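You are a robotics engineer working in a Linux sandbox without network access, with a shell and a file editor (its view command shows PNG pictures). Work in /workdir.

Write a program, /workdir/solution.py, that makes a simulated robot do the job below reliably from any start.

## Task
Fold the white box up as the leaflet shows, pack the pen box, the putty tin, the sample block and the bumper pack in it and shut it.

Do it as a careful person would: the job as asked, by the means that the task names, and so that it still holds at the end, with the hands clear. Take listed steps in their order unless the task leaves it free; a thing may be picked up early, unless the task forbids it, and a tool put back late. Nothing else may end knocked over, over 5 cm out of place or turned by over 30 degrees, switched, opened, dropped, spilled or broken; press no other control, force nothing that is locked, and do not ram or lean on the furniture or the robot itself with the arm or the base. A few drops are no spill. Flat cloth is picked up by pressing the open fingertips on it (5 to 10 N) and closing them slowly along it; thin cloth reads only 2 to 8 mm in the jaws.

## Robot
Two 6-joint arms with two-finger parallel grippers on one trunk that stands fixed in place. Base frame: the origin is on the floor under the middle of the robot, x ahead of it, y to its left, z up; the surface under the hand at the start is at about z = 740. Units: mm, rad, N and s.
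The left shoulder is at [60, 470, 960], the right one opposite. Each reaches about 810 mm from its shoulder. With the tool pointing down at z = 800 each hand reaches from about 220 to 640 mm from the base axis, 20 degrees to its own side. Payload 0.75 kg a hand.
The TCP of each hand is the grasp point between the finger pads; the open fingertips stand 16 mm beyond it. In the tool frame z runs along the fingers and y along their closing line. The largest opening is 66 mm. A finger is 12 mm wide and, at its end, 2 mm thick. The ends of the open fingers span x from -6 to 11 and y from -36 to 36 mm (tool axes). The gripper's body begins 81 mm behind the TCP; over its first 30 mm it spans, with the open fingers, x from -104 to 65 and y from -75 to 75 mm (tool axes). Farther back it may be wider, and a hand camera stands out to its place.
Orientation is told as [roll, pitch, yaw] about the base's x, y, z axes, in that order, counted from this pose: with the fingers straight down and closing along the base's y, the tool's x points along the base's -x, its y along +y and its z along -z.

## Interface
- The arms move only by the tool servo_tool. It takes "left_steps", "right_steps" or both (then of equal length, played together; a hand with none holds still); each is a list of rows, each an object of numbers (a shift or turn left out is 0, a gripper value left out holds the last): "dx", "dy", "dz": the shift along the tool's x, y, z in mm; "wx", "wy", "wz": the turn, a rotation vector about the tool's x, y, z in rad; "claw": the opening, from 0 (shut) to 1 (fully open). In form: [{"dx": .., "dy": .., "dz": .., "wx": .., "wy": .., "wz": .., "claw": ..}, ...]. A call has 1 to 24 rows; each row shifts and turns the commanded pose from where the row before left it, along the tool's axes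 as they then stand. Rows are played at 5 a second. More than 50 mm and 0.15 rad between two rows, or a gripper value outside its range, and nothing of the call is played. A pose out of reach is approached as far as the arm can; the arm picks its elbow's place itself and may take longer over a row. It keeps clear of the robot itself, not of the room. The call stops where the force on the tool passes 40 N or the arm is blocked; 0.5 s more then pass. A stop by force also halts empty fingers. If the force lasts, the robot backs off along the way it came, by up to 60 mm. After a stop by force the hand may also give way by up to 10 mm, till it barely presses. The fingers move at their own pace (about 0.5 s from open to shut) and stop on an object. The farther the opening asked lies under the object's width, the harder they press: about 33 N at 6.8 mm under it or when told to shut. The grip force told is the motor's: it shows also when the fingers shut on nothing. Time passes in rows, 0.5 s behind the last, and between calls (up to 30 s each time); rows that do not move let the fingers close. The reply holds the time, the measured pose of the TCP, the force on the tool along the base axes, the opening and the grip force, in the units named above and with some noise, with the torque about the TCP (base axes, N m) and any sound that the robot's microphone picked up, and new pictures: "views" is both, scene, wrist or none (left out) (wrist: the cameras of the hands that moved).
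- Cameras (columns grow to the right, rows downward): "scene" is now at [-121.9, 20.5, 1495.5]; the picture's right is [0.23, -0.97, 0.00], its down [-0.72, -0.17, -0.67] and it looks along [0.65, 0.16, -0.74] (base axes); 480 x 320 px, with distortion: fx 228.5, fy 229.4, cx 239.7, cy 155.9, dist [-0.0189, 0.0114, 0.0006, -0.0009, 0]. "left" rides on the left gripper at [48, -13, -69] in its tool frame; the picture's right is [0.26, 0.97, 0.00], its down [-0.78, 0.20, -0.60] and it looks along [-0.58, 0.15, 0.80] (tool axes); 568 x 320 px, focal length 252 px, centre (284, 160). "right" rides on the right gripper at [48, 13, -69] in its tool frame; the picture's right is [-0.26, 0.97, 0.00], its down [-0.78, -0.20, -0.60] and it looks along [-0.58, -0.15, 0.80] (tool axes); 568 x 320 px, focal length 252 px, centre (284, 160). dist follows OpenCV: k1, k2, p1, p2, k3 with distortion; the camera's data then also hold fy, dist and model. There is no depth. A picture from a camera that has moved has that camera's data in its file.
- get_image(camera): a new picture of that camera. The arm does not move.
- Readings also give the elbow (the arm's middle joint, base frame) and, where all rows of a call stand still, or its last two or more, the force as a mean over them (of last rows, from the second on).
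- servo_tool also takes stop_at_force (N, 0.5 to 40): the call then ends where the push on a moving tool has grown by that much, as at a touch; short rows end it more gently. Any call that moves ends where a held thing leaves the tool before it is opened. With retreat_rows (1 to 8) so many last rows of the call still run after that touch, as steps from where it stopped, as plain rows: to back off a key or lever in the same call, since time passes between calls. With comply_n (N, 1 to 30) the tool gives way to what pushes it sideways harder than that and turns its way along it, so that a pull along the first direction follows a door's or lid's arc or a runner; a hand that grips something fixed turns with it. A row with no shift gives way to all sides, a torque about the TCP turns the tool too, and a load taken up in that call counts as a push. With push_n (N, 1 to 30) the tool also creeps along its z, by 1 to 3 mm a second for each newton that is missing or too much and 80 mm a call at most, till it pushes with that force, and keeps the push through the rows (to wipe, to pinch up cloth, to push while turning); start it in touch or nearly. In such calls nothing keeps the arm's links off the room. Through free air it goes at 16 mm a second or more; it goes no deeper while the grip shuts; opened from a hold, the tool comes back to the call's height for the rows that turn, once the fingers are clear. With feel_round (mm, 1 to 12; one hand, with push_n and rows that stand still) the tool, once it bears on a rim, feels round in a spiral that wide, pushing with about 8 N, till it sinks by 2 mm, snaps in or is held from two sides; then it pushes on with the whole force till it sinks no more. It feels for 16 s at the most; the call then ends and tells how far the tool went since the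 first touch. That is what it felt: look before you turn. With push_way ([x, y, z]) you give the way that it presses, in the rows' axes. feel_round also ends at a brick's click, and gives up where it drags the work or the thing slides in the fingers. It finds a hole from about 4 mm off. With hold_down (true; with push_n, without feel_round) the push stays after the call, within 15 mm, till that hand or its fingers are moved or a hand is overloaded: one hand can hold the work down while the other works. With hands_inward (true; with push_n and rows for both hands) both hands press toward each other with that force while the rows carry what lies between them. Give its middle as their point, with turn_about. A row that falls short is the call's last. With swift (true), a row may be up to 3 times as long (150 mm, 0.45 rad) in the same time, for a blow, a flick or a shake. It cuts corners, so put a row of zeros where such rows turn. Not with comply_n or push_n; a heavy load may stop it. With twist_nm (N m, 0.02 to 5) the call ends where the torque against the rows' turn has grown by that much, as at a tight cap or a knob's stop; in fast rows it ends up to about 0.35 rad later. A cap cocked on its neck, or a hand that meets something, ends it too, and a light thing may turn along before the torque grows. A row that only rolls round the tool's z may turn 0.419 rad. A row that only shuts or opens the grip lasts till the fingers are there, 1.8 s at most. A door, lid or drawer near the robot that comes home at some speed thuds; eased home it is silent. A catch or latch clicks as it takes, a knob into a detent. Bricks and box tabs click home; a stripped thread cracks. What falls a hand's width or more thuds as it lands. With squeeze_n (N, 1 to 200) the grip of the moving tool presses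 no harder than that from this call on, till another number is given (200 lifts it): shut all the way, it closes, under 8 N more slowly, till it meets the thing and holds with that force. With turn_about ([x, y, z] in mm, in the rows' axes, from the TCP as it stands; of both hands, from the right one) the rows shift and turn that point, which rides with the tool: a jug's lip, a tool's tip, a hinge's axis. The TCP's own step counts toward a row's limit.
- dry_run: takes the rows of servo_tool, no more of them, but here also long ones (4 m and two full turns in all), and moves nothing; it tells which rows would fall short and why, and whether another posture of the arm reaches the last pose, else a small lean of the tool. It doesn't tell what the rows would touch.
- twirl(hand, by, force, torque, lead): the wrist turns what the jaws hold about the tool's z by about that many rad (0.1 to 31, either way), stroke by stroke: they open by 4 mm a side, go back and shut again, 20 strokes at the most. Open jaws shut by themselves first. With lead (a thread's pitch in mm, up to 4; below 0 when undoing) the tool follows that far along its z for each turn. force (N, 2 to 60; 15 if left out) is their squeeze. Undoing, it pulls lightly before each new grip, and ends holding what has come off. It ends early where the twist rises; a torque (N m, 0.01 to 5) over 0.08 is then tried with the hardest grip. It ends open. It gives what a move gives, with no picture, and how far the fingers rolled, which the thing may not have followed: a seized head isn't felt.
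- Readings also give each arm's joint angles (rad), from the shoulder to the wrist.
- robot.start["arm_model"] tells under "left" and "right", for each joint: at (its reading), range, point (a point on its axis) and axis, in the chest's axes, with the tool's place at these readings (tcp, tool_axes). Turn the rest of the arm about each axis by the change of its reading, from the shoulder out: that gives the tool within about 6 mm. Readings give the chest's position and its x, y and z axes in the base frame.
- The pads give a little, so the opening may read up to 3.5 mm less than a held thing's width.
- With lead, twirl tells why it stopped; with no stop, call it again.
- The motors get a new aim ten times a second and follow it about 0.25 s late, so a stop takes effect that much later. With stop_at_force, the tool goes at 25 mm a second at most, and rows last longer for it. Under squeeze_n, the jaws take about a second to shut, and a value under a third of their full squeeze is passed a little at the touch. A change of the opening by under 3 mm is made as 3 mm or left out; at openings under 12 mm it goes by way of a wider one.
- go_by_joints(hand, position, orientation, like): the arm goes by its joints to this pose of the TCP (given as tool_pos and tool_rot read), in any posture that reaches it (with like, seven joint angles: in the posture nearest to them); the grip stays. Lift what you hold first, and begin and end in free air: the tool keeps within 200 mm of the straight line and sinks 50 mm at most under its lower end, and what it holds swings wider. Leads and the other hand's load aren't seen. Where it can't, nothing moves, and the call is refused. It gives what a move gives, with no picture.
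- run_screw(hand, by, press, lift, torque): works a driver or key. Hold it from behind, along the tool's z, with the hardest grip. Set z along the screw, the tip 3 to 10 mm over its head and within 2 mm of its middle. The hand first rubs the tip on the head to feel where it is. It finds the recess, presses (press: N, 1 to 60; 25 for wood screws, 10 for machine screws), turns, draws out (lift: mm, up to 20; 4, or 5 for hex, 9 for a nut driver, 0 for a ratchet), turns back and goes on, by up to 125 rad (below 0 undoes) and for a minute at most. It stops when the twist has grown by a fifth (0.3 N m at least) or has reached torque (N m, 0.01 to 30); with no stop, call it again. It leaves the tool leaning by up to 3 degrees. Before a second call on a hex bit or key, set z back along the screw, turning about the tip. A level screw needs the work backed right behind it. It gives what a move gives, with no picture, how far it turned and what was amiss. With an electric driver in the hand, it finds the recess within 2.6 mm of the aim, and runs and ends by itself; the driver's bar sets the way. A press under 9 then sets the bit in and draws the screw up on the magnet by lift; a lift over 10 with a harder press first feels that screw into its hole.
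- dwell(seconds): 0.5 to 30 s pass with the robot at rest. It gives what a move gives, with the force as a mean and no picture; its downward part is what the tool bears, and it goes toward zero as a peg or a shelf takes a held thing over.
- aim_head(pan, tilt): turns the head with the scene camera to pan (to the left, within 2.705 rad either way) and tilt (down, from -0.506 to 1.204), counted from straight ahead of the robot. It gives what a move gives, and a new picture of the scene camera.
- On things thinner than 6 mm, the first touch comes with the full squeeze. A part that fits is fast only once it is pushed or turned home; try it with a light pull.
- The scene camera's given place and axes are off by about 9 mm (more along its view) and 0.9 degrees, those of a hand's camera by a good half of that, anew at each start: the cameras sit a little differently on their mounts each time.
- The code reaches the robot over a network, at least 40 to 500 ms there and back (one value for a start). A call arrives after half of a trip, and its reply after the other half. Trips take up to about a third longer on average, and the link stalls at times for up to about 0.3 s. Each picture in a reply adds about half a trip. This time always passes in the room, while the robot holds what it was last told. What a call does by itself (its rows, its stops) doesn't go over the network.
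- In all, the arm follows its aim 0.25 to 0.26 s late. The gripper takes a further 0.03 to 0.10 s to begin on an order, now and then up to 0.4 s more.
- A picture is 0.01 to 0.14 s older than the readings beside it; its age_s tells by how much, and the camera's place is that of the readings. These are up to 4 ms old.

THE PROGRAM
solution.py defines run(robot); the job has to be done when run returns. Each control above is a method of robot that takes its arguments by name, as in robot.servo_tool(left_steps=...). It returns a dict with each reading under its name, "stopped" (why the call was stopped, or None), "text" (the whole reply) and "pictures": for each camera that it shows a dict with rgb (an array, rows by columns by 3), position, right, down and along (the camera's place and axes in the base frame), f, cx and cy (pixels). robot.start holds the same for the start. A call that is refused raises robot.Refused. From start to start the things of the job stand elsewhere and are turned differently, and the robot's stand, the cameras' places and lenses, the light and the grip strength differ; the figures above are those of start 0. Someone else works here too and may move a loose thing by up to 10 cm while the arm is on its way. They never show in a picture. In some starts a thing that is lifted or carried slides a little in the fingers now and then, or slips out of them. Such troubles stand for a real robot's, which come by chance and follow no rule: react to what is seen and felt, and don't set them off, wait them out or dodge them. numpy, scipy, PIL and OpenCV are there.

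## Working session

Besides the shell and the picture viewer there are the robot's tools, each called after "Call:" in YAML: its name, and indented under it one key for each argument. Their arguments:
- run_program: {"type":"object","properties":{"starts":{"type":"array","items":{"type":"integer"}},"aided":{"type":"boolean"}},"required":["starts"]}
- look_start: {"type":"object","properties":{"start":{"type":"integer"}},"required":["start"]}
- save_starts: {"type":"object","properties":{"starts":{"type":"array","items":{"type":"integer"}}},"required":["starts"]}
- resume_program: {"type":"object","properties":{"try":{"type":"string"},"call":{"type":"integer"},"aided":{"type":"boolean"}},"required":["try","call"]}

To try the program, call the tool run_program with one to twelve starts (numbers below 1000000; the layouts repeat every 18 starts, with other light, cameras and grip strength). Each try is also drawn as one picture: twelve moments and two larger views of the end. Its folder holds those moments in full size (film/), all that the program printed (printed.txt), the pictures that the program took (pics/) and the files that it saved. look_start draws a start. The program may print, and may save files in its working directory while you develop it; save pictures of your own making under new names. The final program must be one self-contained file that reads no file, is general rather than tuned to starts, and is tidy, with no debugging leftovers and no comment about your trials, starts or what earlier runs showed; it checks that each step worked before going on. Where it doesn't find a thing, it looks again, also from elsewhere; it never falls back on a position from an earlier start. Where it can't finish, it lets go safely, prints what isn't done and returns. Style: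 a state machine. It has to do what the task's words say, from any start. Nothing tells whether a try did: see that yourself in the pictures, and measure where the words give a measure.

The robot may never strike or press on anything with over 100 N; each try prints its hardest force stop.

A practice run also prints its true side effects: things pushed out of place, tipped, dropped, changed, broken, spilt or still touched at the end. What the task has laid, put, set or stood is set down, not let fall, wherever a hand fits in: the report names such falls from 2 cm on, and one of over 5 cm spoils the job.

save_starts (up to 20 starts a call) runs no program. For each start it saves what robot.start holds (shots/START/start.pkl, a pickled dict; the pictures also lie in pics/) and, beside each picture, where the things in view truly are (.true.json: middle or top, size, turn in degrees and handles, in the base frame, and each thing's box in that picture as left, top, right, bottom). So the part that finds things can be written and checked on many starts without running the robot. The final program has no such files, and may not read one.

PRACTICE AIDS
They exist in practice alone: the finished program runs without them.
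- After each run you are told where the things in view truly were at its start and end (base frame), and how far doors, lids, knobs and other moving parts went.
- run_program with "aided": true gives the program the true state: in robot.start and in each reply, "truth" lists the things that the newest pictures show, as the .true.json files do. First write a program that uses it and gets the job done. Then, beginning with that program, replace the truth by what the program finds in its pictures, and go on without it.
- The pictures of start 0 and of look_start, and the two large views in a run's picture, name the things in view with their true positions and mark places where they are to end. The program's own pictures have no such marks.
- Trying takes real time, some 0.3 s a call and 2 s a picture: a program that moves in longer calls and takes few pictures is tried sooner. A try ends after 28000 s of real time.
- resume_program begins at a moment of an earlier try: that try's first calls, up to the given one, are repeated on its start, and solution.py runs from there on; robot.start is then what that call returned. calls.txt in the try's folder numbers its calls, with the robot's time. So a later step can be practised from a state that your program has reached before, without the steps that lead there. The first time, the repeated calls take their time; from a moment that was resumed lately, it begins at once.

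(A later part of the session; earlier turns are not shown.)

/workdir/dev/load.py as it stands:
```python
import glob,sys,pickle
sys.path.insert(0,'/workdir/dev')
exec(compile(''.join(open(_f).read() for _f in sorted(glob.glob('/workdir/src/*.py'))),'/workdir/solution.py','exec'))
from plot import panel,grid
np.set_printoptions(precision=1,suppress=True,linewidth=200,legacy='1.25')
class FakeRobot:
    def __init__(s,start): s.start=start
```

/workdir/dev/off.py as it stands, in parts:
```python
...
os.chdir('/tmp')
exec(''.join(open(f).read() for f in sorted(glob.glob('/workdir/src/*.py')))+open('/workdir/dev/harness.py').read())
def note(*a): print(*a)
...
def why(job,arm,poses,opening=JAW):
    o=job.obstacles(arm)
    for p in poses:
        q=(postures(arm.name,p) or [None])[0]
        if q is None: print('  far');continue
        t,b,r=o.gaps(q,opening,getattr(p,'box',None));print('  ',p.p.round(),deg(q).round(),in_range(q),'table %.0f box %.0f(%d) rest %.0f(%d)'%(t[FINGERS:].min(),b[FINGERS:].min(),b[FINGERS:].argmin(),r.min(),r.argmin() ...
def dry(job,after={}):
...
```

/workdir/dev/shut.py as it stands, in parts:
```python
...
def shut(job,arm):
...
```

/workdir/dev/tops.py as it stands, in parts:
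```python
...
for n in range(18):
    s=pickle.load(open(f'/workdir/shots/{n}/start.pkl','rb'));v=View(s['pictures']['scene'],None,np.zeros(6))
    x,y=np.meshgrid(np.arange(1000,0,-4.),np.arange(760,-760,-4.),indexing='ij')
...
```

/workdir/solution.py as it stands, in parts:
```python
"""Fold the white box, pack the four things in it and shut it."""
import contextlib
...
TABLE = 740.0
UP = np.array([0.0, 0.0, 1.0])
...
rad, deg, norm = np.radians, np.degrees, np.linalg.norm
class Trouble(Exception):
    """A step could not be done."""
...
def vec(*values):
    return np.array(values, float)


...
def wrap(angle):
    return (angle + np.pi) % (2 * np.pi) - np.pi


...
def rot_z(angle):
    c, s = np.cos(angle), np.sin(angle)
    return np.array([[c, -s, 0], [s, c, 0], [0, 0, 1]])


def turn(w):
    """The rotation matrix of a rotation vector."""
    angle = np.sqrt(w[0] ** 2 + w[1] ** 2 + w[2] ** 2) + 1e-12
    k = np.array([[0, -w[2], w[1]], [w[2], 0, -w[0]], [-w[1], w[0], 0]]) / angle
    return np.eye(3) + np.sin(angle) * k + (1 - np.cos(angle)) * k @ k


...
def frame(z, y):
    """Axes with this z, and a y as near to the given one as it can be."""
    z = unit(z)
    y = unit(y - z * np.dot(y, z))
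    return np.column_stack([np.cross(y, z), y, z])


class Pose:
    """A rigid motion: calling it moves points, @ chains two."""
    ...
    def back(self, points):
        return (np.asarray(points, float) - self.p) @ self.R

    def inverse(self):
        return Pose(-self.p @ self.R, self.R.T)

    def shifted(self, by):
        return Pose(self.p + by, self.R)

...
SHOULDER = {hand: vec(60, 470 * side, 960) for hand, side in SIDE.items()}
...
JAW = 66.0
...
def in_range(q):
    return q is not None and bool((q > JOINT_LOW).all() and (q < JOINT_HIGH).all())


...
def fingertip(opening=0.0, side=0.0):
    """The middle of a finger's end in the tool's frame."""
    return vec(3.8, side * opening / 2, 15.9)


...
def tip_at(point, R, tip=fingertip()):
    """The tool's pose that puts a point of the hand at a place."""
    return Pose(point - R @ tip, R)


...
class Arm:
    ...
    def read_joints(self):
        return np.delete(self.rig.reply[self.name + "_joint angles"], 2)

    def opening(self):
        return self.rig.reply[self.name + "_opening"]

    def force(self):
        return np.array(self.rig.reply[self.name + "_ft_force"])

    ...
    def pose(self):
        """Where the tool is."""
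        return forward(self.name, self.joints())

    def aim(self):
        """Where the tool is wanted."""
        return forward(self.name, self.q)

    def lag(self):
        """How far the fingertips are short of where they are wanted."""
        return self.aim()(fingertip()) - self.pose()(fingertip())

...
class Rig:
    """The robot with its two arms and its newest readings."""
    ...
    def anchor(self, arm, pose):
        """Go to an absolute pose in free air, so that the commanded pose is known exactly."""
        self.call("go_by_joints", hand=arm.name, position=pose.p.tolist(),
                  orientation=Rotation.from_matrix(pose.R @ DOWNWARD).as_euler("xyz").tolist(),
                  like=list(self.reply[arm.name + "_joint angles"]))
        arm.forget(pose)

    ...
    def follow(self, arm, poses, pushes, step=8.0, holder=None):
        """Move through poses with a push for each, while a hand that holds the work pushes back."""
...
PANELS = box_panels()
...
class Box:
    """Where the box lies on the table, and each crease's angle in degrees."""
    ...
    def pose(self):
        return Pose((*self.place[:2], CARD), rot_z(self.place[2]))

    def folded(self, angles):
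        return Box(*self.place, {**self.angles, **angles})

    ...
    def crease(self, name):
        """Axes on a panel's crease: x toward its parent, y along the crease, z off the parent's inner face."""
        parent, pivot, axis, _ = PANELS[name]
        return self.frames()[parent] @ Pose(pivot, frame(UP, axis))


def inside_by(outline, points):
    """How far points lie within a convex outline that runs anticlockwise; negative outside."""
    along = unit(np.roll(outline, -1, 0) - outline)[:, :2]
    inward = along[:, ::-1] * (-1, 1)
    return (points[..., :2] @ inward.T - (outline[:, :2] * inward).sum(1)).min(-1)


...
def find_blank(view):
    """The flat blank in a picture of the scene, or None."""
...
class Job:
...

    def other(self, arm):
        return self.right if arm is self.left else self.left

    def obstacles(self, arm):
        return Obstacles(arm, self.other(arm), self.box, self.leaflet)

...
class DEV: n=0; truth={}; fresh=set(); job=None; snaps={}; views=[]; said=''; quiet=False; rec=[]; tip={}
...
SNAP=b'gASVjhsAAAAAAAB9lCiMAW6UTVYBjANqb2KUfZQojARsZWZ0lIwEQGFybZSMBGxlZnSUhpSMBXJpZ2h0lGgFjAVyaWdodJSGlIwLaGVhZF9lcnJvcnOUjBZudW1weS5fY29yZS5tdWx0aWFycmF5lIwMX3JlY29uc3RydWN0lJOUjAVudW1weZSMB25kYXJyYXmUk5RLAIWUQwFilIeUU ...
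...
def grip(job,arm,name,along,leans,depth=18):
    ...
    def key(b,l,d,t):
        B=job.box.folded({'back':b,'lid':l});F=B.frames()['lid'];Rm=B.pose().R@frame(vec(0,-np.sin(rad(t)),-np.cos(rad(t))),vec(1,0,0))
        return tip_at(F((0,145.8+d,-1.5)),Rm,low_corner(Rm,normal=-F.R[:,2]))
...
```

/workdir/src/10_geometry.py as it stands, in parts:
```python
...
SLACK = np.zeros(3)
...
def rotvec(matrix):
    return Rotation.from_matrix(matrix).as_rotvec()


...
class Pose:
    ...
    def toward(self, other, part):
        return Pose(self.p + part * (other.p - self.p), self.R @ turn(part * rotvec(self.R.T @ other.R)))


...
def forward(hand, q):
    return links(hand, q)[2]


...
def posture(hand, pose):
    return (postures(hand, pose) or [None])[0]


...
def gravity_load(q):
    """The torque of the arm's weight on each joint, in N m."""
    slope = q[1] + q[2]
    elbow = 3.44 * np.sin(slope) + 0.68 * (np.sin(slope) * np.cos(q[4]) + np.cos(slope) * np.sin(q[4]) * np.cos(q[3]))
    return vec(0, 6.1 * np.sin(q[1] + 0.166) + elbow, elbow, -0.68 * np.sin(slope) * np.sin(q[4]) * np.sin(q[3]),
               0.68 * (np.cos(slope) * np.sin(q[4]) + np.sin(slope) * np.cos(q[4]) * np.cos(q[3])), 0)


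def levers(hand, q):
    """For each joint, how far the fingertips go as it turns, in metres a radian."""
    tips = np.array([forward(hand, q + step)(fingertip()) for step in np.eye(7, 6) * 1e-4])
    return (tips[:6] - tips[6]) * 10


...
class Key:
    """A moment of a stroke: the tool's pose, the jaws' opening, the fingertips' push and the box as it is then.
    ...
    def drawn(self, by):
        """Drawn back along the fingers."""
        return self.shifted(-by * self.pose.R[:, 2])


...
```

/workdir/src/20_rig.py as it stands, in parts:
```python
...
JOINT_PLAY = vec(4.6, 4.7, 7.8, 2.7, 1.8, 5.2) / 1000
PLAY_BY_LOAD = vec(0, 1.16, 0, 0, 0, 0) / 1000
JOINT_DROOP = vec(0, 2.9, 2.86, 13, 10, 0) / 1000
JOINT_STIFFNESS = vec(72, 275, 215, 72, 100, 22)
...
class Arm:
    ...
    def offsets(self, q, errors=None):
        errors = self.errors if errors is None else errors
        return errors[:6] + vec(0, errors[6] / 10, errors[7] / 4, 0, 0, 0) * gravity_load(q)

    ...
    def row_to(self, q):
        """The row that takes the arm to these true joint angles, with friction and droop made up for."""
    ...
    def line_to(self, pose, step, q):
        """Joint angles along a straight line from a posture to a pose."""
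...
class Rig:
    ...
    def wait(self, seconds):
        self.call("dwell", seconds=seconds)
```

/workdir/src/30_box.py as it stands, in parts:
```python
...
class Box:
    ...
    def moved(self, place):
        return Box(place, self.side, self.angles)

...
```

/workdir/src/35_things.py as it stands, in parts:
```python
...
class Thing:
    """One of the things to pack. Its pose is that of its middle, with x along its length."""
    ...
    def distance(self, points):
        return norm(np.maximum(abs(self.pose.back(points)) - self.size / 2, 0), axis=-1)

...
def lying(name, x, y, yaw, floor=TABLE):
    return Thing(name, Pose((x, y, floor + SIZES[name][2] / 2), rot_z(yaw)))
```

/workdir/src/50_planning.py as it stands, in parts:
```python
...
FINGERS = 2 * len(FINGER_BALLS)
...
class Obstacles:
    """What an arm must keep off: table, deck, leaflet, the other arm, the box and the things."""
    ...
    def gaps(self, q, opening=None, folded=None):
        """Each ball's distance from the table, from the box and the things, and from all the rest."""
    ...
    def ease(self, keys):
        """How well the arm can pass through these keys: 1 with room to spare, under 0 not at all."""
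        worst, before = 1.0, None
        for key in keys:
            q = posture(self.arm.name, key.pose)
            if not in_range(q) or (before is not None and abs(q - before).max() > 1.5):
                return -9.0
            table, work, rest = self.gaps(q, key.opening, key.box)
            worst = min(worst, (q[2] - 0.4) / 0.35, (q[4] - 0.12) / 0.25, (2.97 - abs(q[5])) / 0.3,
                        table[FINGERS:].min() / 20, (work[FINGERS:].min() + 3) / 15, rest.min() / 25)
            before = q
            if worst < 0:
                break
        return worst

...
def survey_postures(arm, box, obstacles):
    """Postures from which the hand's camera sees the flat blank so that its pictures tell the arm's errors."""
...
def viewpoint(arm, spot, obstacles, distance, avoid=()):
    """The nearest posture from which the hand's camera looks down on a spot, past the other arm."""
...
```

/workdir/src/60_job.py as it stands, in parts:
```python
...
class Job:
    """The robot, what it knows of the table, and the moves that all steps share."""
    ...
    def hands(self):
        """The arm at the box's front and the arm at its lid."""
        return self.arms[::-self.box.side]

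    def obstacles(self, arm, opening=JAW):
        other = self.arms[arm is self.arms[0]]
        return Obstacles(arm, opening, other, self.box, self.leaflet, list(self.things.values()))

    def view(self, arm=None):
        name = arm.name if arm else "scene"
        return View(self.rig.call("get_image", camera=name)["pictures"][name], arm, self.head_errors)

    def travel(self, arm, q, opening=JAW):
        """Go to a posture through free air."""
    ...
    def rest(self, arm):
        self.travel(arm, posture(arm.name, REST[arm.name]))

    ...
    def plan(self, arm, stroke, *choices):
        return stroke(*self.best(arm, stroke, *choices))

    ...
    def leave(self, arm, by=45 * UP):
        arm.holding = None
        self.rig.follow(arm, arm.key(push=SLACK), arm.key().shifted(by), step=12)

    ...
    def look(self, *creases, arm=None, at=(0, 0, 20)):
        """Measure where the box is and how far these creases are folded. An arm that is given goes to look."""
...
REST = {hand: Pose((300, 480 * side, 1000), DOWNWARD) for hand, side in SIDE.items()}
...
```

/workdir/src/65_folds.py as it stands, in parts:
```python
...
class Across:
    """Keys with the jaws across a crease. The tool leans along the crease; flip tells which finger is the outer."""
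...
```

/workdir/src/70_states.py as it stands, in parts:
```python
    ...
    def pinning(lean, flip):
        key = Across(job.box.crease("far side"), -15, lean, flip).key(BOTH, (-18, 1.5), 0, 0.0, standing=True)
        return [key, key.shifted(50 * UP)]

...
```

```bash
cd /workdir
cat > src/75_packing.py <<'E'


# ---------------------------------------------------------------- states: getting ready and packing

SLOTS = {"sample block": (-34, -38, 0), "bumper pack": (42, -38, 0), "pen box": (0, 60, 0), "putty tin": (0, 16, 90)}
SQUEEZE = 10


def plan_carry(job, arm, thing, goal):
    """The keys at which an arm takes a thing and sets it down."""
    others = [other for other in job.things.values() if other.name != thing.name]
    opening = min(thing.size[1] + 24, JAW)

    def stroke(sideways, lean, spin, flip, end):
        R = frame(vec(np.sin(rad(lean)), 0, -np.cos(rad(lean))), vec(0, flip, 0))
        spot = (6.5 - thing.size[2] / 2) * UP
        taking = thing.pose.R @ rot_z(rad(spin)) @ turn(vec(rad(sideways), 0, 0)) @ R
        take = tip_at(thing.pose(spot) + opening / 2 * abs(rad(sideways)) * UP, taking, opening=opening)
        put = tip_at(goal.pose(spot), goal.pose.R @ rot_z(rad(end)) @ R, opening=thing.size[1] + 8)
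        tips = take.pose([fingertip(opening + 12, side) for side in (1, -1)])
        crowded = any(other.distance(tips).min() < 12 for other in others)
        return [] if crowded else [take, put, take.shifted(50 * UP), put.shifted(80 * UP)]

    return job.plan(arm, stroke, (0, 7, -7, 14, -14), (20, 28, 12, 35, 0, 42),
                    range(0, 360, 30 if thing.round else 180), FLIPS, (0, 180))[:2]


def carry(job, name, goal):
    """Take a thing from where it is and set it down where the function goal says."""
    rig = job.rig
    arm = min(job.arms, key=lambda arm: norm(job.things[name].pose.p - SHOULDER[arm.name]))
    job.rest(job.other(arm))
    for _ in range(4):
        thing = job.look_at(arm, name)
        take, put = plan_carry(job, arm, thing, goal)
        job.travel(arm, posture(arm.name, take.pose.shifted(50 * UP)), take.opening)
        if job.still_there(arm, thing):
            break
    else:
        raise Trouble(f"the {name} doesn't stay where it was seen")
    rig.follow(arm, take)
    rig.grip(arm, 0.0, SQUEEZE)
    rig.wait(1)
    require(-5 < arm.opening() - thing.size[1] < 4, f"the {name} is not in the jaws")
    del job.things[name]
    arm.load = Thing(name, put.pose.inverse() @ goal.pose)
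    rig.follow(arm, arm.key().shifted(60 * UP), step=12)
    job.travel(arm, posture(arm.name, put.pose.shifted(80 * UP)), 0.0)
    rig.follow(arm, Key(put.pose).shifted(12 * UP))
    rig.follow(arm, Key(put.pose.shifted(arm.lag() * (1, 1, 0) + UP)), step=4)
    rig.follow(arm, arm.key(push=-7 * UP))
    arm.load, job.things[name] = None, goal
    rig.grip(arm, put.opening)
    job.leave(arm, 75 * UP)
    return arm


def survey(job):
    """Find the blank, and learn the arms' and the cameras' errors from pictures of it."""
    rig = job.rig
    for arm in job.arms:
        rig.anchor(arm, REST[arm.name])
    rig.call("aim_head", pan=0.0, tilt=0.85)
    views = [job.view()]
    job.box = find_blank(views[0])
    require(job.box, "the flat box is not to be seen")
    job.leaflet = find_leaflet(views[0], job.box)
    job.find_things()
    for arm in job.arms:
        for q in survey_postures(arm, job.box, job.obstacles(arm)):
            job.travel(arm, q)
            views.append(job.view(arm))
        job.rest(arm)
    job.head_errors, miss = calibrate(views + [job.view()], job.arms, job.box)
    require(miss < 1.5, "the pictures of the blank don't agree")
    foot = job.leaflet((0, 0, 0))[0] - 150 * abs(job.leaflet.R[1, 0])
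    job.station = vec(np.clip(foot - 225, 400, 420), -20 * job.box.side, 0)
    return clear_table


def in_the_way(job, points):
    """Whether the blank, or a hand at one of its edges, will come to any of these points."""
    for place in np.linspace(job.box.place, job.station, 12):
        local = job.box.moved(place).pose().back(points)
        if any((inside_by(outline, local) > -25).any() for _, _, _, outline in PANELS.values()):
            return True
    x, y = abs(local[:, 0]), local[:, 1]
    return bool((((x < 70) & (y > -285) & (y < 455)) | ((x < 175) & (y > -200) & (y < 330))).any())


def clear_table(job):
    """Set aside those of the four things that lie where the box will be folded."""
    job.find_things()
    for name, thing in list(job.things.items()):
        if in_the_way(job, thing.rim()):
            side = np.sign(thing.pose.p[1])
            places = [lying(name, x, side * y, 0) for x in range(390, 561, 20) for y in range(330, 551, 20)]
            free = [place for place in places if not in_the_way(job, place.rim() - (0, 20 * side, 0)) and all(
                other.distance(place.rim()).min() > 50 and place.distance(other.rim()).min() > 50
                for other in job.things.values() if other is not thing)]
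            require(free, f"there is no room to set the {name} aside")
            job.rest(carry(job, name, min(free, key=lambda place: norm(place.pose.p - thing.pose.p))))
            return clear_table
    job.find_blank()
    return bring_blank


def packed(job, thing):
    """Whether a thing lies on the box's floor, clear of where wings and flap come down."""
    local = job.box.pose().back(thing.rim())
    return bool((abs(local[:, :2]) < 79).all() and (local[:, 2] < 42).all())


def pack(job):
    job.rest(job.hands()[0])
    job.look(arm=job.hands()[1], at=(0, 20, 20))
    job.rest(job.hands()[1])
    job.find_things()
    for name, (x, y, yaw) in SLOTS.items():
        if not packed(job, job.things[name]):
            slot = lying(name, *job.box.pose()((x, y, 0))[:2], job.box.place[2] + rad(yaw), TABLE + 3)
            require(packed(job, job.look_at(carry(job, name, slot), name)), f"the {name} doesn't lie in the box")
    return stand_lid
E
cat > src/80_main.py <<'E'


# ---------------------------------------------------------------- the state machine

TRIES = 4


def back_off(job):
    """Let go of everything and bring both hands clear."""
    rig = job.rig
    for arm in job.arms:
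        with contextlib.suppress(Trouble, rig.robot.Refused):
            arm.holding = arm.load = None
            rig.follow(arm, Key(arm.pose(), push=SLACK))
            if arm.pose().p[2] < TABLE + 200:
                rig.grip(arm, min(arm.opening() + 14, JAW))
                rig.follow(arm, arm.key().drawn(35), arm.key().drawn(50).shifted(35 * UP))
    for arm in job.arms:
        with contextlib.suppress(Trouble, rig.robot.Refused):
            job.rest(arm)


def run(robot):
    """Each state does one step, checks it and returns the next. A state that fails is tried again."""
    job, state, failures = Job(robot), survey, collections.Counter()
    while state:
        try:
            state = state(job)
        except (Trouble, robot.Refused) as trouble:
            back_off(job)
            failures[state] += 1
            if failures[state] == TRIES:
                print(f"Not done: stopped at '{state.__name__}', because {trouble}.")
                return
    print("The box is folded, packed and shut.")
E
python3 - <<'E'
p='/workdir/src/60_job.py';s=open(p).read()
s=s.replace('''    def obstacles(self, arm, opening=JAW):
        other = self.arms[arm is self.arms[0]]
        return Obstacles(arm, opening, other,''','''    def other(self, arm):
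        return self.arms[arm is self.arms[0]]

    def obstacles(self, arm, opening=JAW):
        return Obstacles(arm, opening, self.other(arm),''')
open(p,'w').write(s)
p='/workdir/src/50_planning.py';s=open(p).read()
s=s.replace("worst, before = 1.0, None","worst, before = 1.0 if keys else -9.0, None")
open(p,'w').write(s)
E
cat > dev/harness.py <<'E'


# ---- development harness
import pickle, base64, time, traceback
np.set_printoptions(precision=1,suppress=True,linewidth=200,legacy='1.25')
LOG=open('log.txt','w')
def note(*a): print(*a,file=LOG,flush=True)
def TRUE():
    l,r=('near','far')[::DEV.job.box.side if DEV.job and DEV.job.box else 1]
    d={'front wall':'front','wall top':'rim','inner wall':'inner','back wall':'back','lid':'lid','lid flap':'flap'}
    return {**{f'{a} {k}':f'{b} {v}' for k,v in (('side','side'),('front ear','front ear'),('back ear','back ear'),('lid wing','wing')) for a,b in(('left',l),('right',r))},**d}
SHORT=lambda n:n.replace('near ','n').replace('far ','f').replace('front ear','fe').replace('back ear','be').replace('side','s').replace('wing','w')
class DEV: n=0; truth={}; fresh=set(); job=None; snaps={}; views=[]; said={}; gauge=None; stop=None; tries=1; eyes=False; state=''
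def true_angles(fresh=False): return {v:DEV.truth['white box '+k]['now'] for k,v in TRUE().items() if 'white box '+k in (DEV.fresh if fresh else DEV.truth)}
def tsum(full=False):
    now={SHORT(k):round(v) for k,v in true_angles().items()};b=DEV.truth.get('white box')
    if b: now['B']='(%.0f,%.0f,y%.0f,t%.0f)'%(*b['centre'][:2],b['yaw'],b['tilt'])
    for n in SIZES:
        t=DEV.truth.get(n)
        if t and not full: now[n[:3]]='(%.0f,%.0f,%.0f,y%.0f,t%.0f)'%(*t['centre'],t['yaw'],t['tilt'])
    s=' '.join(f'{k}={v}' for k,v in now.items() if (v not in(0,1,-1) if full else v!=DEV.said.get(k,0)))
    DEV.said.update(now);return s
def pickled(v):
    if isinstance(v,Arm): return ('@arm',v.name)
    if isinstance(v,dict): return {pickled(k):pickled(x) for k,x in v.items()}
    if isinstance(v,list): return [pickled(x) for x in v]
    if isinstance(v,np.ndarray): return v.copy()
    if type(v).__name__ in('Pose','Box','Thing'): return ('@obj',type(v).__name__,pickled(v.__dict__))
    return v
def unpickled(v,job=None):
    if isinstance(v,tuple) and len(v) and isinstance(v[0],str) and v[0]=='@arm': return job.rig.arms[v[1]]
    if isinstance(v,tuple) and len(v) and isinstance(v[0],str) and v[0]=='@obj':
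        c=globals()[v[1]];o=c.__new__(c);o.__dict__.update(unpickled(v[2],job));return o
    if isinstance(v,dict): return {unpickled(k,job):unpickled(x,job) for k,x in v.items()}
    if isinstance(v,list): return [unpickled(x,job) for x in v]
    return v
def mark(name):
    job=DEV.job
    job.rig.call('dwell',seconds=0.5)
    while name in DEV.snaps: name+='+'
    DEV.snaps[name]={'n':DEV.n,'job':pickled({k:v for k,v in job.__dict__.items() if k!='rig'}),'arms':{h:pickled({k:v for k,v in a.__dict__.items() if k!='rig'}) for h,a in job.rig.arms.items()},'truth':dict(DEV.truth),'gauge':pickled(DEV.gauge),'state':name.rstrip('+')}
    pickle.dump(DEV.snaps,open('snaps.pkl','wb'));note('====',name,'call',DEV.n,'t',round(job.rig.reply['time']),tsum(True))
def absorb(r):
    if 'truth' in r: DEV.fresh={t['name'] for t in r['truth']};DEV.truth.update({t['name']:t for t in r['truth']})
_call=Rig.call
def _logged(self,control,**kw):
    r=_call(self,control,**kw);DEV.n+=1;absorb(r)
    extra=[l for l in r['text'].split('\n') if 'heard' in l];s=''
    for h,a in self.arms.items():
        if h+'_steps' in kw:
            m,w=a.pose(),a.aim();B=DEV.job.box.pose() if DEV.job.box else Pose();I=lambda v:','.join('%.0f'%x for x in v)
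            s+=f"{h[0].upper()}{len(kw[h+'_steps'])} {I(B.back(m(fingertip())))} e{I((m(fingertip())-w(fingertip()))@B.R)} P{I(a.push@B.R)} F{I(a.force()@B.R)} o{a.opening():.0f} g{r[h+'_grasp_force']:.0f}".replace('-0','0').replace(' P0,0,0','')
    t=tsum()
    if s or t or extra: note('',DEV.n,s or control,'STOP '+r['stopped'][:85] if r['stopped'] else '',*extra,t)
    return r
Rig.call=_logged
_view=Job.view
def _seen(self,arm=None):
    v=_view(self,arm);v.n=DEV.n;v.fresh=set(DEV.fresh)
    DEV.views.append({'n':DEV.n,'state':DEV.state,'arm':arm and arm.name,'png':cv2.imencode('.jpg',v.rgb[...,::-1],[1,97,cv2.IMWRITE_JPEG_SAMPLING_FACTOR,cv2.IMWRITE_JPEG_SAMPLING_FACTOR_444])[1],'cam':{'f':v.focal[0],'fy':v.focal[1],'cx':v.centre[0]+.5,'cy':v.centre[1]+.5,'dist':v.dist,'position':v.given.p,'along':v.given.R[:,2],'down':v.given.R[:,1]},'reply':{k:x for k,x in self.rig.reply.items() if k not in('pictures','truth','text')},'errors':{h:a.errors.copy() for h,a in self.rig.arms.items()},'head':self.head_errors.copy(),'box':pickled(self.box),'things':pickled(self.things),'leaflet':pickled(self.leaflet),'truth':dict(DEV.truth),'fresh':set(DEV.fresh),'push':arm and arm.push})
    return v
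Job.view=_seen
_best=Job.best
def _noted(self,arm,stroke,*c):
    o=_best(self,arm,stroke,*c);note('  best',arm.name[0],stroke.__qualname__.replace('.<locals>',''),o,round(self.obstacles(arm).ease(stroke(*o)),2));return o
Job.best=_noted
def true_box(side,fresh):
    A=[];Bp=[];Z=Box((0,0,0),side,true_angles())
    for k,v in TRUE().items():
        if 'white box '+k in fresh and PANELS[v][0]=='base': A.append(Z.crease(v).p[:2]);Bp.append(DEV.truth['white box '+k]['pivot'][:2])
    for k in ('lid','lid flap'):
        if {'white box '+k,'white box lid','white box back wall'}<=fresh: A.append(Z.crease(TRUE()[k]).p[:2]);Bp.append(DEV.truth['white box '+k]['pivot'][:2])
    b=DEV.truth['white box'];c=np.array(b['centre'][:2]);place=vec(*c,wrap(rad(b['yaw'])+(side<0)*np.pi))
    if len(A)>=3:
        A=np.array(A);Bp=np.array(Bp);a,b=A-A.mean(0),Bp-Bp.mean(0)
        yaw=np.arctan2((a[:,0]*b[:,1]-a[:,1]*b[:,0]).sum(),(a*b).sum());place=vec(*(Bp.mean(0)-rot_z(yaw)[:2,:2]@A.mean(0)),yaw)
    return Box(place,side,true_angles())
def gauged(box):
    P=DEV.gauge@box.pose();return box.moved((*P.p[:2],np.arctan2(P.R[1,0],P.R[0,0])))
def true_thing(name):
    t=DEV.truth[name];return Thing(name,(DEV.gauge or Pose())@Pose(t['centre'],rot_z(rad(t['yaw']))))
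_calibrate=calibrate
def calibrate(views,arms,box):
    r=_calibrate(views,arms,box)
    if DEV.truth: DEV.gauge=box.pose()@true_box(box.side,DEV.fresh).pose().inverse()
    note('  calibrated',round(r[1],2),box.place[:2],DEV.gauge and DEV.gauge(box.pose().p)-box.pose().p);return r
def run(robot):
    job=DEV.job=Job(robot);absorb(robot.start);state=survey;failures=collections.Counter()
    s=SNAP and pickle.loads(base64.b64decode(SNAP))
    if s and robot.start.get('time',1)>0:
        job.__dict__.update(unpickled(s['job'],job));DEV.n=s['n'];DEV.truth=s['truth'];DEV.gauge=unpickled(s['gauge']);state=globals()[s['state']]
        for h,a in job.rig.arms.items(): a.__dict__.update(unpickled(s['arms'][h],job))
    first=True
    while state:
        DEV.state=state.__name__
        if not first: mark(state.__name__)
        first=False
        if state.__name__==DEV.stop: break
        try: state=state(job)
        except (Trouble,robot.Refused) as trouble:
            note('!!!!',DEV.state,DEV.n,repr(trouble)[:200],[f'{f.name}:{f.lineno}' for f in traceback.extract_tb(trouble.__traceback__)[1:4]],tsum(True));failures[state]+=1
            if failures[state]>=DEV.tries: job.view();job.view(job.arms[0]);job.view(job.arms[1]);break
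            back_off(job);state=getattr(trouble,'then',None) or state
        except Exception: note('!!!!',traceback.format_exc()[-700:]);break
    else: mark('end')
    pickle.dump(DEV.views,open('views.pkl','wb'))
E
cat > dev/aided.py <<'E'
def track(views,box,creases):
    DEV.views[-1]['track']=([v.n for v in views],creases,pickled(box))
    b=gauged(true_box(box.side,set().union(*[v.fresh for v in views])));DEV.views[-1]['true']=pickled(b);return b
def find_leaflet(view,box): return Pose((max(box.place[0]+200,625),0,TABLE))
def _fb(self): v=self.view();self.box=track([v],self.box,())
Job.find_blank=_fb
def _ft(self):
    self.view();DEV.views[-1]['find']=1
    for n in SIZES: self.things[n]=true_thing(n)
Job.find_things=_ft
def _la(self,arm,name):
    self.travel(arm,viewpoint(arm,self.things[name].pose.p,self.obstacles(arm),220));self.view(arm);DEV.views[-1]['thing']=name
    self.things[name]=true_thing(name);return self.things[name]
Job.look_at=_la
def _st(self,arm,thing):
    self.view(arm);DEV.views[-1]['check']=thing.name;return norm(true_thing(thing.name).pose.p-thing.pose.p)<3
Job.still_there=_st
E
cat > dev/build.py <<'E'
# usage: build.py [-r runprefix mark] [-a] [code ...]   (no args: the final program)
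import sys,glob,pickle,base64
s=''.join(open(f).read() for f in sorted(glob.glob('/workdir/src/*.py')))
a=sys.argv[1:];snap=None
if a:
    s+=open('/workdir/dev/harness.py').read()
    if a[0]=='-r':
        d=glob.glob('/workdir/runs/'+a[1]+'*')[0]
        m=pickle.load(open(d+'/snaps.pkl','rb'))[a[2]];snap=base64.b64encode(pickle.dumps(m));print('resume',d,'call',m['n']);a=a[3:]
    for x in a: s+=open('/workdir/dev/aided.py').read() if x=='-a' else open(x).read() if x.endswith('.py') else x+'\n'
    s+=f'\nSNAP={snap!r}\n'
compile(s,'solution.py','exec');open('/workdir/solution.py','w').write(s)
E
cat > dev/dry.py <<'E'
# kinematic dry run of the whole program: dry.py layout [x y]
import os,sys,glob,pickle,json
os.chdir('/tmp')
src=''.join(open(f).read() for f in sorted(glob.glob('/workdir/src/*.py')));open('/tmp/dry_src.py','w').write(src)
exec(compile(src,'/tmp/dry_src.py','exec'))
np.set_printoptions(precision=1,suppress=True,linewidth=200,legacy='1.25')
class Fake:
    Refused=KeyError
    def __init__(s,r): s.start=r
n=int(sys.argv[1]);T=[0,0];truth={}
for f in glob.glob(f'/workdir/shots/{n}/pics/*.true.json'):
    j=json.load(open(f))
    for t in j if isinstance(j,list) else j['things']: truth[t['name']]=t
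def call(self,control,**kw):
    r=dict(self.reply);r['stopped']=None;r['text']='heard: click, click';T[1]+=1
    T[0]+=kw.get('seconds',0.8)+0.2*max([len(v) for k,v in kw.items() if k.endswith('_steps')]+[0]);r['time']=T[0]
    for h,a in self.arms.items():
        for row in kw.get(h+'_steps',[]):
            if norm([row[k] for k in('dx','dy','dz')])>50 or norm([row[k] for k in('wx','wy','wz')])>.15: print('ROW TOO LONG',row)
        r[h+'_joint angles']=np.insert(a.q,2,0);r[h+'_ft_force']=-a.push;r[h+'_opening']=a.jaws
    self.reply=r;return r
Rig.call=call
def why(job,arm,keys):
    o=job.obstacles(arm)
    for k in keys:
        q=posture(arm.name,k.pose)
        if q is None: print('  far');continue
        t,b,r=o.gaps(q,k.opening,k.box)
        if o.ease([k])<.6: print('    ',k.pose.p.round(),deg(q).round(),in_range(q),'table %.0f box %.0f(%d) rest %.0f(%d)'%(t[FINGERS:].min(),b[FINGERS:].min(),b[FINGERS:].argmin(),r.min(),r.argmin()-FINGERS))
_b=Job.best
def b2(self,arm,stroke,*c):
    try: o=_b(self,arm,stroke,*c)
    except Trouble:
        for o in list(itertools.product(*c))[:2]: print(o);why(self,arm,stroke(*o))
        raise
    e=self.obstacles(arm).ease(stroke(*o))
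    if e<.9 or V: print('  ',arm.name[0],stroke.__qualname__.replace('.<locals>',''),o,round(e,2))
    if e<.4 and V: why(self,arm,stroke(*o))
    return o
Job.best=b2;V=os.environ.get('V')
Job.view=lambda s,a=None:None;track=lambda v,b,c,*a,**k:b
def require(c,m,*a,**k): pass
Job.find_blank=Job.find_things=lambda s,*a:None;Job.still_there=lambda *a:True
def _la(self,arm,name): self.travel(arm,viewpoint(arm,self.things[name].pose.p,self.obstacles(arm),220));return self.things[name]
Job.look_at=_la
job=Job(Fake(pickle.load(open(f'/workdir/shots/{n}/start.pkl','rb'))))
for a in job.arms: a.q=a.drive=posture(a.name,REST[a.name]);a.told=REST[a.name]
b=truth['white box'];side=1 if abs(b['yaw'])<90 else -1;job.box=Box((*b['centre'][:2],wrap(rad(b['yaw'])+(side<0)*np.pi)),side)
job.things={k:Thing(k,Pose(truth[k]['centre'],rot_z(rad(truth[k]['yaw'])))) for k in SIZES}
X,Y=map(float,sys.argv[2:4]) if len(sys.argv)>3 else (420,-20)
job.leaflet=Pose((X+222,0,TABLE));job.station=vec(X,Y*side,0);job.rig.call('x');state=clear_table
import time;t0=time.time()
while state:
    if V: print(state.__name__,round(T[0]),T[1],round(time.time()-t0))
    state=state(job)
print('done',T,time.time()-t0)
E
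V=1 python3 dev/dry.py 3 2>&1 | tail -90
```

```text
clear_table 1 1 0
   r plan_carry.stroke (0, 20, 0, -1, 180) 1.0
clear_table 29 15 1
bring_blank 29 15 1
   l bring_blank.stroke (10,) 1.0
raise_near_side 48 22 1
   r raise_near_side.pinning (-36, 1) 1.0
   l raise_near_side.stroke (-20, -1) 1.0
raise_far_side 114 47 1
   l hold.stroke (20, 30) 1.0
   r raise_far_side.stroke (8, -36, 1) 1.0
fold_front_ears 152 59 1
   r fold_ear.stroke ((20, 15),) 1.0
   r fold_ear.stroke ((10, -15),) 1.0
crease_rim 190 71 1
   l grip_wall.stroke (-20, -1) 0.99
   r crease_rim.stroke (0, -1) 0.98
   l hold.stroke (20, 30) 1.0
roll_front 259 102 1
   l roll_front.clamping (-36, 1) 1.0
   r roll_front.raising (-1,) 0.52
   l roll_front.poking.<lambda> (30, 0, 0) 1.0
   l roll_front.poking.<lambda> (50, -30, -45) 0.34
     [482. -79. 827.] [ 43.  58.  58.  72.  36. -17.] True table 67 box 26(4) rest 9(0)
     [482. -72. 819.] [ 43.  58.  60.  74.  36. -20.] True table 59 box 19(4) rest 11(0)
     [482. -67. 807.] [ 42.  59.  61.  77.  36. -23.] True table 47 box 12(4) rest 13(0)
     [482. -66. 795.] [ 42.  61.  61.  78.  36. -25.] True table 35 box 7(4) rest 13(0)
     [482. -70. 785.] [ 42.  62.  59.  78.  35. -25.] True table 25 box 7(4) rest 13(0)
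     [482. -74. 778.] [ 43.  64.  57.  78.  35. -24.] True table 18 box 6(4) rest 11(0)
     [482. -79. 774.] [ 43.  65.  56.  77.  35. -23.] True table 14 box 6(4) rest 10(0)
     [482. -83. 772.] [ 43.  66.  54.  77.  35. -22.] True table 12 box 6(4) rest 9(0)
lock_front 349 155 2
   r lock_front.stroke (-10, 1) 1.0
fold_back_ears 376 164 2
   r hold.stroke (45, 30) 0.52
   l fold_ear.stroke ((20, -15),) 0.97
   l fold_ear.stroke ((10, -15),) 1.0
raise_back 424 181 2
   l raise_back.stroke (0, 1) 1.0
   l sweep_lid.stroke (20, 1) 1.0
crease_wings 485 208 2
   l twist.stroke (-1, 15) 0.99
   l twist.stroke (1, 8) 0.93
   l twist.stroke (-1, 0) 1.0
fold_wings 563 239 3
   l press_over.stroke (25, 1) 1.0
   l press_over.stroke (35, -1) 1.0
   l sweep_lid.stroke (0, 1) 1.0
pack 662 283 3
   r plan_carry.stroke (7, 20, 180, -1, 0) 1.0
   r plan_carry.stroke (0, 12, 0, 1, 0) 1.0
   l plan_carry.stroke (0, 20, 0, 1, 0) 0.99
   l plan_carry.stroke (0, 20, 240, 1, 180) 1.0
stand_lid 819 349 5
   r grip_wall.stroke (45, 1) 1.0
shut_lid 868 367 5
inspect 907 393 5
done [932.8000000000015, 398] 5.06902289390564
```

```bash
cd /workdir; for xy in "400 -20" "400 0" "420 0" "420 15" "410 10"; do echo "== $xy"; python3 dev/dry.py 3 $xy 2>&1 | tail -12; done
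```

```text
== 400 -20
   l raise_near_side.stroke (-20, -1) 0.77
   l grip_wall.stroke (-20, -1) 0.69
   r roll_front.raising (-1,) 0.52
   l roll_front.poking.<lambda> (50, -30, -45) 0.39
   r hold.stroke (45, 30) 0.5
   l fold_ear.stroke ((20, -15),) 0.9
done [963.0000000000018, 411] 5.831332206726074
== 400 0
   l grip_wall.stroke (-20, -1) 0.69
   r roll_front.raising (-1,) 0.52
   l roll_front.poking.<lambda> (50, -30, -45) 0.36
   r hold.stroke (35, 30) 0.52
done [929.4000000000018, 395] 5.208552598953247
== 420 0
   r raise_near_side.pinning (-43, 1) 0.55
ROW TOO LONG {'dx': 40.0, 'dy': 15.0, 'dz': -28.1, 'wx': -0.054, 'wy': 0.063, 'wz': -0.032}
   r roll_front.raising (-1,) 0.52
   l roll_front.poking.<lambda> (50, -30, -45) 0.31
   r hold.stroke (45, 30) 0.51
done [899.6000000000021, 382] 4.710485935211182
== 420 15
  File "/tmp/dry_src.py", line 1235, in raise_near_side
    job.approach(pin, job.plan(pin, pinning, (-28, -36, -20, -43), FLIPS)[0])
                      ~~~~~~~~^^^^^^^^^^^^^^^^^^^^^^^^^^^^^^^^^^^^^^^^^^^
  File "/tmp/dry_src.py", line 951, in plan
    return stroke(*self.best(arm, stroke, *choices))
                   ~~~~~~~~~^^^^^^^^^^^^^^^^^^^^^^^
  File "/workdir/dev/dry.py", line 32, in b2
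    try: o=_b(self,arm,stroke,*c)
           ~~^^^^^^^^^^^^^^^^^^^^
  File "/tmp/dry_src.py", line 947, in best
    raise Trouble(f"the {arm.name} hand has no room")
Trouble: the right hand has no room
== 410 10
ROW TOO LONG {'dx': -40.5, 'dy': -14.4, 'dz': -28.4, 'wx': 0.053, 'wy': -0.065, 'wz': -0.032}
   r crease_rim.stroke (0, -1) 0.89
   r roll_front.raising (-1,) 0.52
   l roll_front.poking.<lambda> (50, -30, -45) 0.32
   r hold.stroke (35, 30) 0.52
done [925.000000000002, 394] 4.851301193237305
```

```bash
cd /workdir; for n in 0 1 2 4 5 6 7 8 9 10 11 12 13 14 15 16 17; do echo "== $n $(python3 dev/dry.py $n 410 0 2>&1 | grep -v 'roll_front\|hold.stroke\|twist' | tail -4)"; done
```

```text
== 0 ROW TOO LONG {'dx': 36.7, 'dy': 14.2, 'dz': -31.9, 'wx': -0.056, 'wy': 0.065, 'wz': -0.027}
done [918.2000000000015, 396] 5.383602619171143
== 1 ROW TOO LONG {'dx': 36.6, 'dy': -14.3, 'dz': -31.9, 'wx': 0.057, 'wy': 0.065, 'wz': 0.027}
   r plan_carry.stroke (-14, 35, 0, 1, 0) 0.76
done [956.8000000000018, 410] 5.3019185066223145
== 2 ROW TOO LONG {'dx': 36.6, 'dy': 14.3, 'dz': -31.9, 'wx': -0.057, 'wy': 0.065, 'wz': -0.027}
   l plan_carry.stroke (0, 12, 180, -1, 180) 0.51
done [927.0000000000015, 397] 4.786547899246216
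== 4 ROW TOO LONG {'dx': 36.8, 'dy': 14.2, 'dz': -31.9, 'wx': -0.057, 'wy': 0.065, 'wz': -0.027}
done [953.8000000000018, 410] 5.557087421417236
== 5 ROW TOO LONG {'dx': 36.6, 'dy': 14.3, 'dz': -31.9, 'wx': -0.057, 'wy': 0.065, 'wz': -0.027}
done [949.6000000000018, 410] 5.3135435581207275
== 6    l bring_blank.stroke (30,) 0.43
ROW TOO LONG {'dx': 36.6, 'dy': 14.3, 'dz': -31.9, 'wx': -0.057, 'wy': 0.065, 'wz': -0.027}
done [916.4000000000015, 395] 4.61179518699646
== 7 ROW TOO LONG {'dx': 36.7, 'dy': 14.2, 'dz': -31.9, 'wx': -0.057, 'wy': 0.065, 'wz': -0.027}
done [911.2000000000015, 394] 4.81997537612915
== 8 ROW TOO LONG {'dx': 36.6, 'dy': 14.3, 'dz': -31.9, 'wx': -0.057, 'wy': 0.065, 'wz': -0.027}
done [949.2000000000019, 410] 4.999107837677002
== 9 ROW TOO LONG {'dx': 36.6, 'dy': 14.3, 'dz': -31.9, 'wx': -0.057, 'wy': 0.065, 'wz': -0.027}
done [926.4000000000016, 395] 5.562520503997803
== 10            ~~^^^^^^^^^^^^^^^^^^^^
  File "/tmp/dry_src.py", line 947, in best
    raise Trouble(f"the {arm.name} hand has no room")
Trouble: the left hand has no room
== 11 ROW TOO LONG {'dx': 36.6, 'dy': 14.3, 'dz': -31.9, 'wx': -0.057, 'wy': 0.065, 'wz': -0.027}
done [919.4000000000017, 395] 4.749120473861694
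== 12 ROW TOO LONG {'dx': 36.7, 'dy': 14.2, 'dz': -31.9, 'wx': -0.057, 'wy': 0.065, 'wz': -0.027}
done [967.8000000000017, 423] 5.596790075302124
== 13   File "/tmp/dry_src.py", line 1685, in clear_table
    job.rest(carry(job, name, min(free, key=lambda place: norm(place.pose.p - thing.pose.p))))
                              ~~~^^^^^^^^^^^^^^^^^^^^^^^^^^^^^^^^^^^^^^^^^^^^^^^^^^^^^^^^^^^
ValueError: min() iterable argument is empty
== 14 ROW TOO LONG {'dx': 36.7, 'dy': 14.2, 'dz': -31.9, 'wx': -0.057, 'wy': 0.064, 'wz': -0.027}
done [937.8000000000018, 407] 5.339402914047241
== 15 ROW TOO LONG {'dx': 36.6, 'dy': 14.3, 'dz': -31.9, 'wx': -0.057, 'wy': 0.065, 'wz': -0.027}
done [948.0000000000018, 408] 5.385905742645264
== 16 ROW TOO LONG {'dx': 36.6, 'dy': 14.3, 'dz': -31.9, 'wx': -0.057, 'wy': 0.065, 'wz': -0.027}
done [944.8000000000019, 409] 5.674647331237793
== 17 ROW TOO LONG {'dx': 36.6, 'dy': 14.3, 'dz': -31.9, 'wx': -0.057, 'wy': 0.065, 'wz': -0.027}
done [926.4000000000016, 397] 4.5941619873046875
```

```bash
cd /workdir; python3 - <<'E'
def sub(p,*pairs):
    p='/workdir/'+p;s=open(p).read()
    for a,b in zip(pairs[::2],pairs[1::2]):
        assert a in s,(p,a);s=s.replace(a,b)
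    open(p,'w').write(s)
import inspect
open('/workdir/dev/sub.py','w').write('''import glob
def sub(p,*pairs):
    p=(glob.glob('/workdir/src/'+p+'*')+glob.glob('/workdir/dev/'+p+'*'))[0];s=open(p).read()
    for a,b in zip(pairs[::2],pairs[1::2]):
        if isinstance(a,tuple):
            i=s.index(a[0]);j=s.index(a[1],i+1) if a[1] else len(s);s=s[:i]+b+s[j:]
        else:
            assert a in s,(p,a);s=s.replace(a,b)
    open(p,'w').write(s)
''')
E
cd dev; python3 - <<'E'
from sub import sub
sub('dry',"print('ROW TOO LONG',row)","import traceback;print('ROW TOO LONG',kw[h+'_steps'].index(row),[f'{f.name}:{f.lineno}' for f in traceback.extract_stack()[1:-1]])")
sub('70_','''    spot = vec(0, 60, 1.5)
''','','''        def stroke(lean):
            R = boxes[0].R.T''','''        def stroke(spot, lean):
            R = boxes[0].R.T''','job.plan(arm, stroke, (10, 20, 30, 40))','job.plan(arm, stroke, vec((0, 60, 1.5), (0, 120, 1.5), (0, 190, 1.5)), (10, 20, 30))',
'''    def pinning(lean, flip):
        key = Across(job.box.crease("far side"), -15, lean, flip).key(BOTH, (-18, 1.5), 0, 0.0, standing=True)''','''    def pinning(tilt, lean, flip):
        key = Across(job.box.crease("far side"), -15, lean, flip).key(BOTH, (-18, 1.5), tilt, 0.0, standing=True)''','job.plan(pin, pinning, (-28, -36, -20, -43), FLIPS)','job.plan(pin, pinning, (0, -10), (-28, -36, -43), FLIPS)')
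sub('75_','range(390, 561, 20) for y in range(330, 551, 20)','range(380, 601, 20) for y in range(330, 551, 20)','.min() > 50 and place.distance(other.rim()).min() > 50','.min() > 40 and place.distance(other.rim()).min() > 40','-20 * job.box.side','-15 * job.box.side')
E
cd ..; for n in 6 10 13; do echo "== $n $(python3 dev/dry.py $n 410 0 2>&1 | grep -v 'roll_front.[pr]\|hold.stroke\|twist' | tail -4)"; done
```

```text
== 6    l raise_near_side.stroke (-20, -1) 0.89
ROW TOO LONG 0 ['raise_near_side:1246', 'follow:364', 'play:345']
done [916.0000000000014, 395] 4.090543270111084
== 10            ~~^^^^^^^^^^^^^^^^^^^^
  File "/tmp/dry_src.py", line 947, in best
    raise Trouble(f"the {arm.name} hand has no room")
Trouble: the left hand has no room
== 13    l raise_near_side.stroke (-20, -1) 0.89
ROW TOO LONG 0 ['raise_near_side:1246', 'follow:364', 'play:345']
done [951.2000000000018, 408] 4.456259727478027
```

```bash
cd /workdir; sed -n 1246p /tmp/dry_src.py; python3 dev/dry.py 10 410 0 2>&1 | head -20
```

```text
    rig.follow(pin, pin.key(push=SLACK), pin.key().shifted(25 * UP), pin.key().shifted(25 * UP).drawn(130), step=20)
   l raise_near_side.stroke (-20, -1) 0.89
ROW TOO LONG 0 ['raise_near_side:1246', 'follow:364', 'play:345']
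   r roll_front.raising (-1,) 0.52
   l roll_front.poking.<lambda> (50, -30, -45) 0.33
   r hold.stroke (45, 30) 0.5
(0, 20, 0, 1, 0)
  far
  far
(0, 20, 0, 1, 180)
  far
  far
Traceback (most recent call last):
  File "/workdir/dev/dry.py", line 55, in <module>
    state=state(job)
  File "/tmp/dry_src.py", line 1704, in pack
    require(packed(job, job.look_at(carry(job, name, slot), name)), f"the {name} doesn't lie in the box")
                                    ~~~~~^^^^^^^^^^^^^^^^^
  File "/tmp/dry_src.py", line 1617, in carry
    take, put = plan_carry(job, arm, thing, goal)
                ~~~~~~~~~~^^^^^^^^^^^^^^^^^^^^^^^
```

```bash
cd /workdir/dev; python3 - <<'E'
from sub import sub
sub('20_',('    def row_to(','    def line_to('),'''    def rows_to(self, q):
        """The row or two that take the arm to these true joint angles, with friction and droop made up for."""
        load = gravity_load(q)
        drive = q + levers(self.name, q) @ self.push / JOINT_STIFFNESS if self.push.any() else q
        self.lead = np.clip(self.lead + (drive - self.drive) / 0.001, -1, 1)
        self.q, self.drive = q, drive
        goal = forward(self.name, drive - self.offsets(q) - JOINT_DROOP * load
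                       + (JOINT_PLAY + PLAY_BY_LOAD * abs(load)) * self.lead)
        count = int(max(norm(goal.p - self.told.p) / 48, norm(rotvec(self.told.R.T @ goal.R)) / 0.145)) + 1
        rows = []
        for left in range(count, 0, -1):
            step = self.told.inverse() @ self.told.toward(goal, 1 / left)
            shift, w = step.p.round(1), rotvec(step.R).round(3)
            self.told = self.told @ Pose(shift, turn(w))
            rows.append(dict(zip(("dx", "dy", "dz", "wx", "wy", "wz"), map(float, [*shift, *w]))))
        return rows

''',('        for first in range(0, len(track), 24):','                if opening is not None'),'''        track = collections.deque(track)
        while track:
            rows = []
            while track and len(rows) < 22:
                q, arm.push, opening = track.popleft()
                rows += arm.rows_to(q)
''')
E
cd ..; python3 dev/dry.py 13 410 0 | tail -2; python3 dev/build.py -a "DEV.stop='fold_front_ears'"; cat > dev/log.sh <<'E'
# usage: log.sh [run|-] [from-state [to-state]]
d=$(ls -d /workdir/runs/${1#-}* | tail -1); echo $d
if [ -n "$2" ]; then sed -n "/^==== $2/,/^==== ${3:-zzz}/p" $d/log.txt; else cat $d/log.txt; fi | tr -s ' '
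E
cat > dev/sum.sh <<'E'
# usage: sum.sh n  : outcome of the last n runs
for d in $(ls -d /workdir/runs/* | tail -${1:-1}); do echo "## $(basename $d)"; grep '^!!!!' -A${2:-0} $d/log.txt | grep -v '^--' | cut -c1-330; grep '^====' $d/log.txt | tail -1; done
E
chmod +x dev/*.sh
```

```text
   r hold.stroke (45, 30) 0.5
done [955.4000000000019, 413] 5.000544548034668
```

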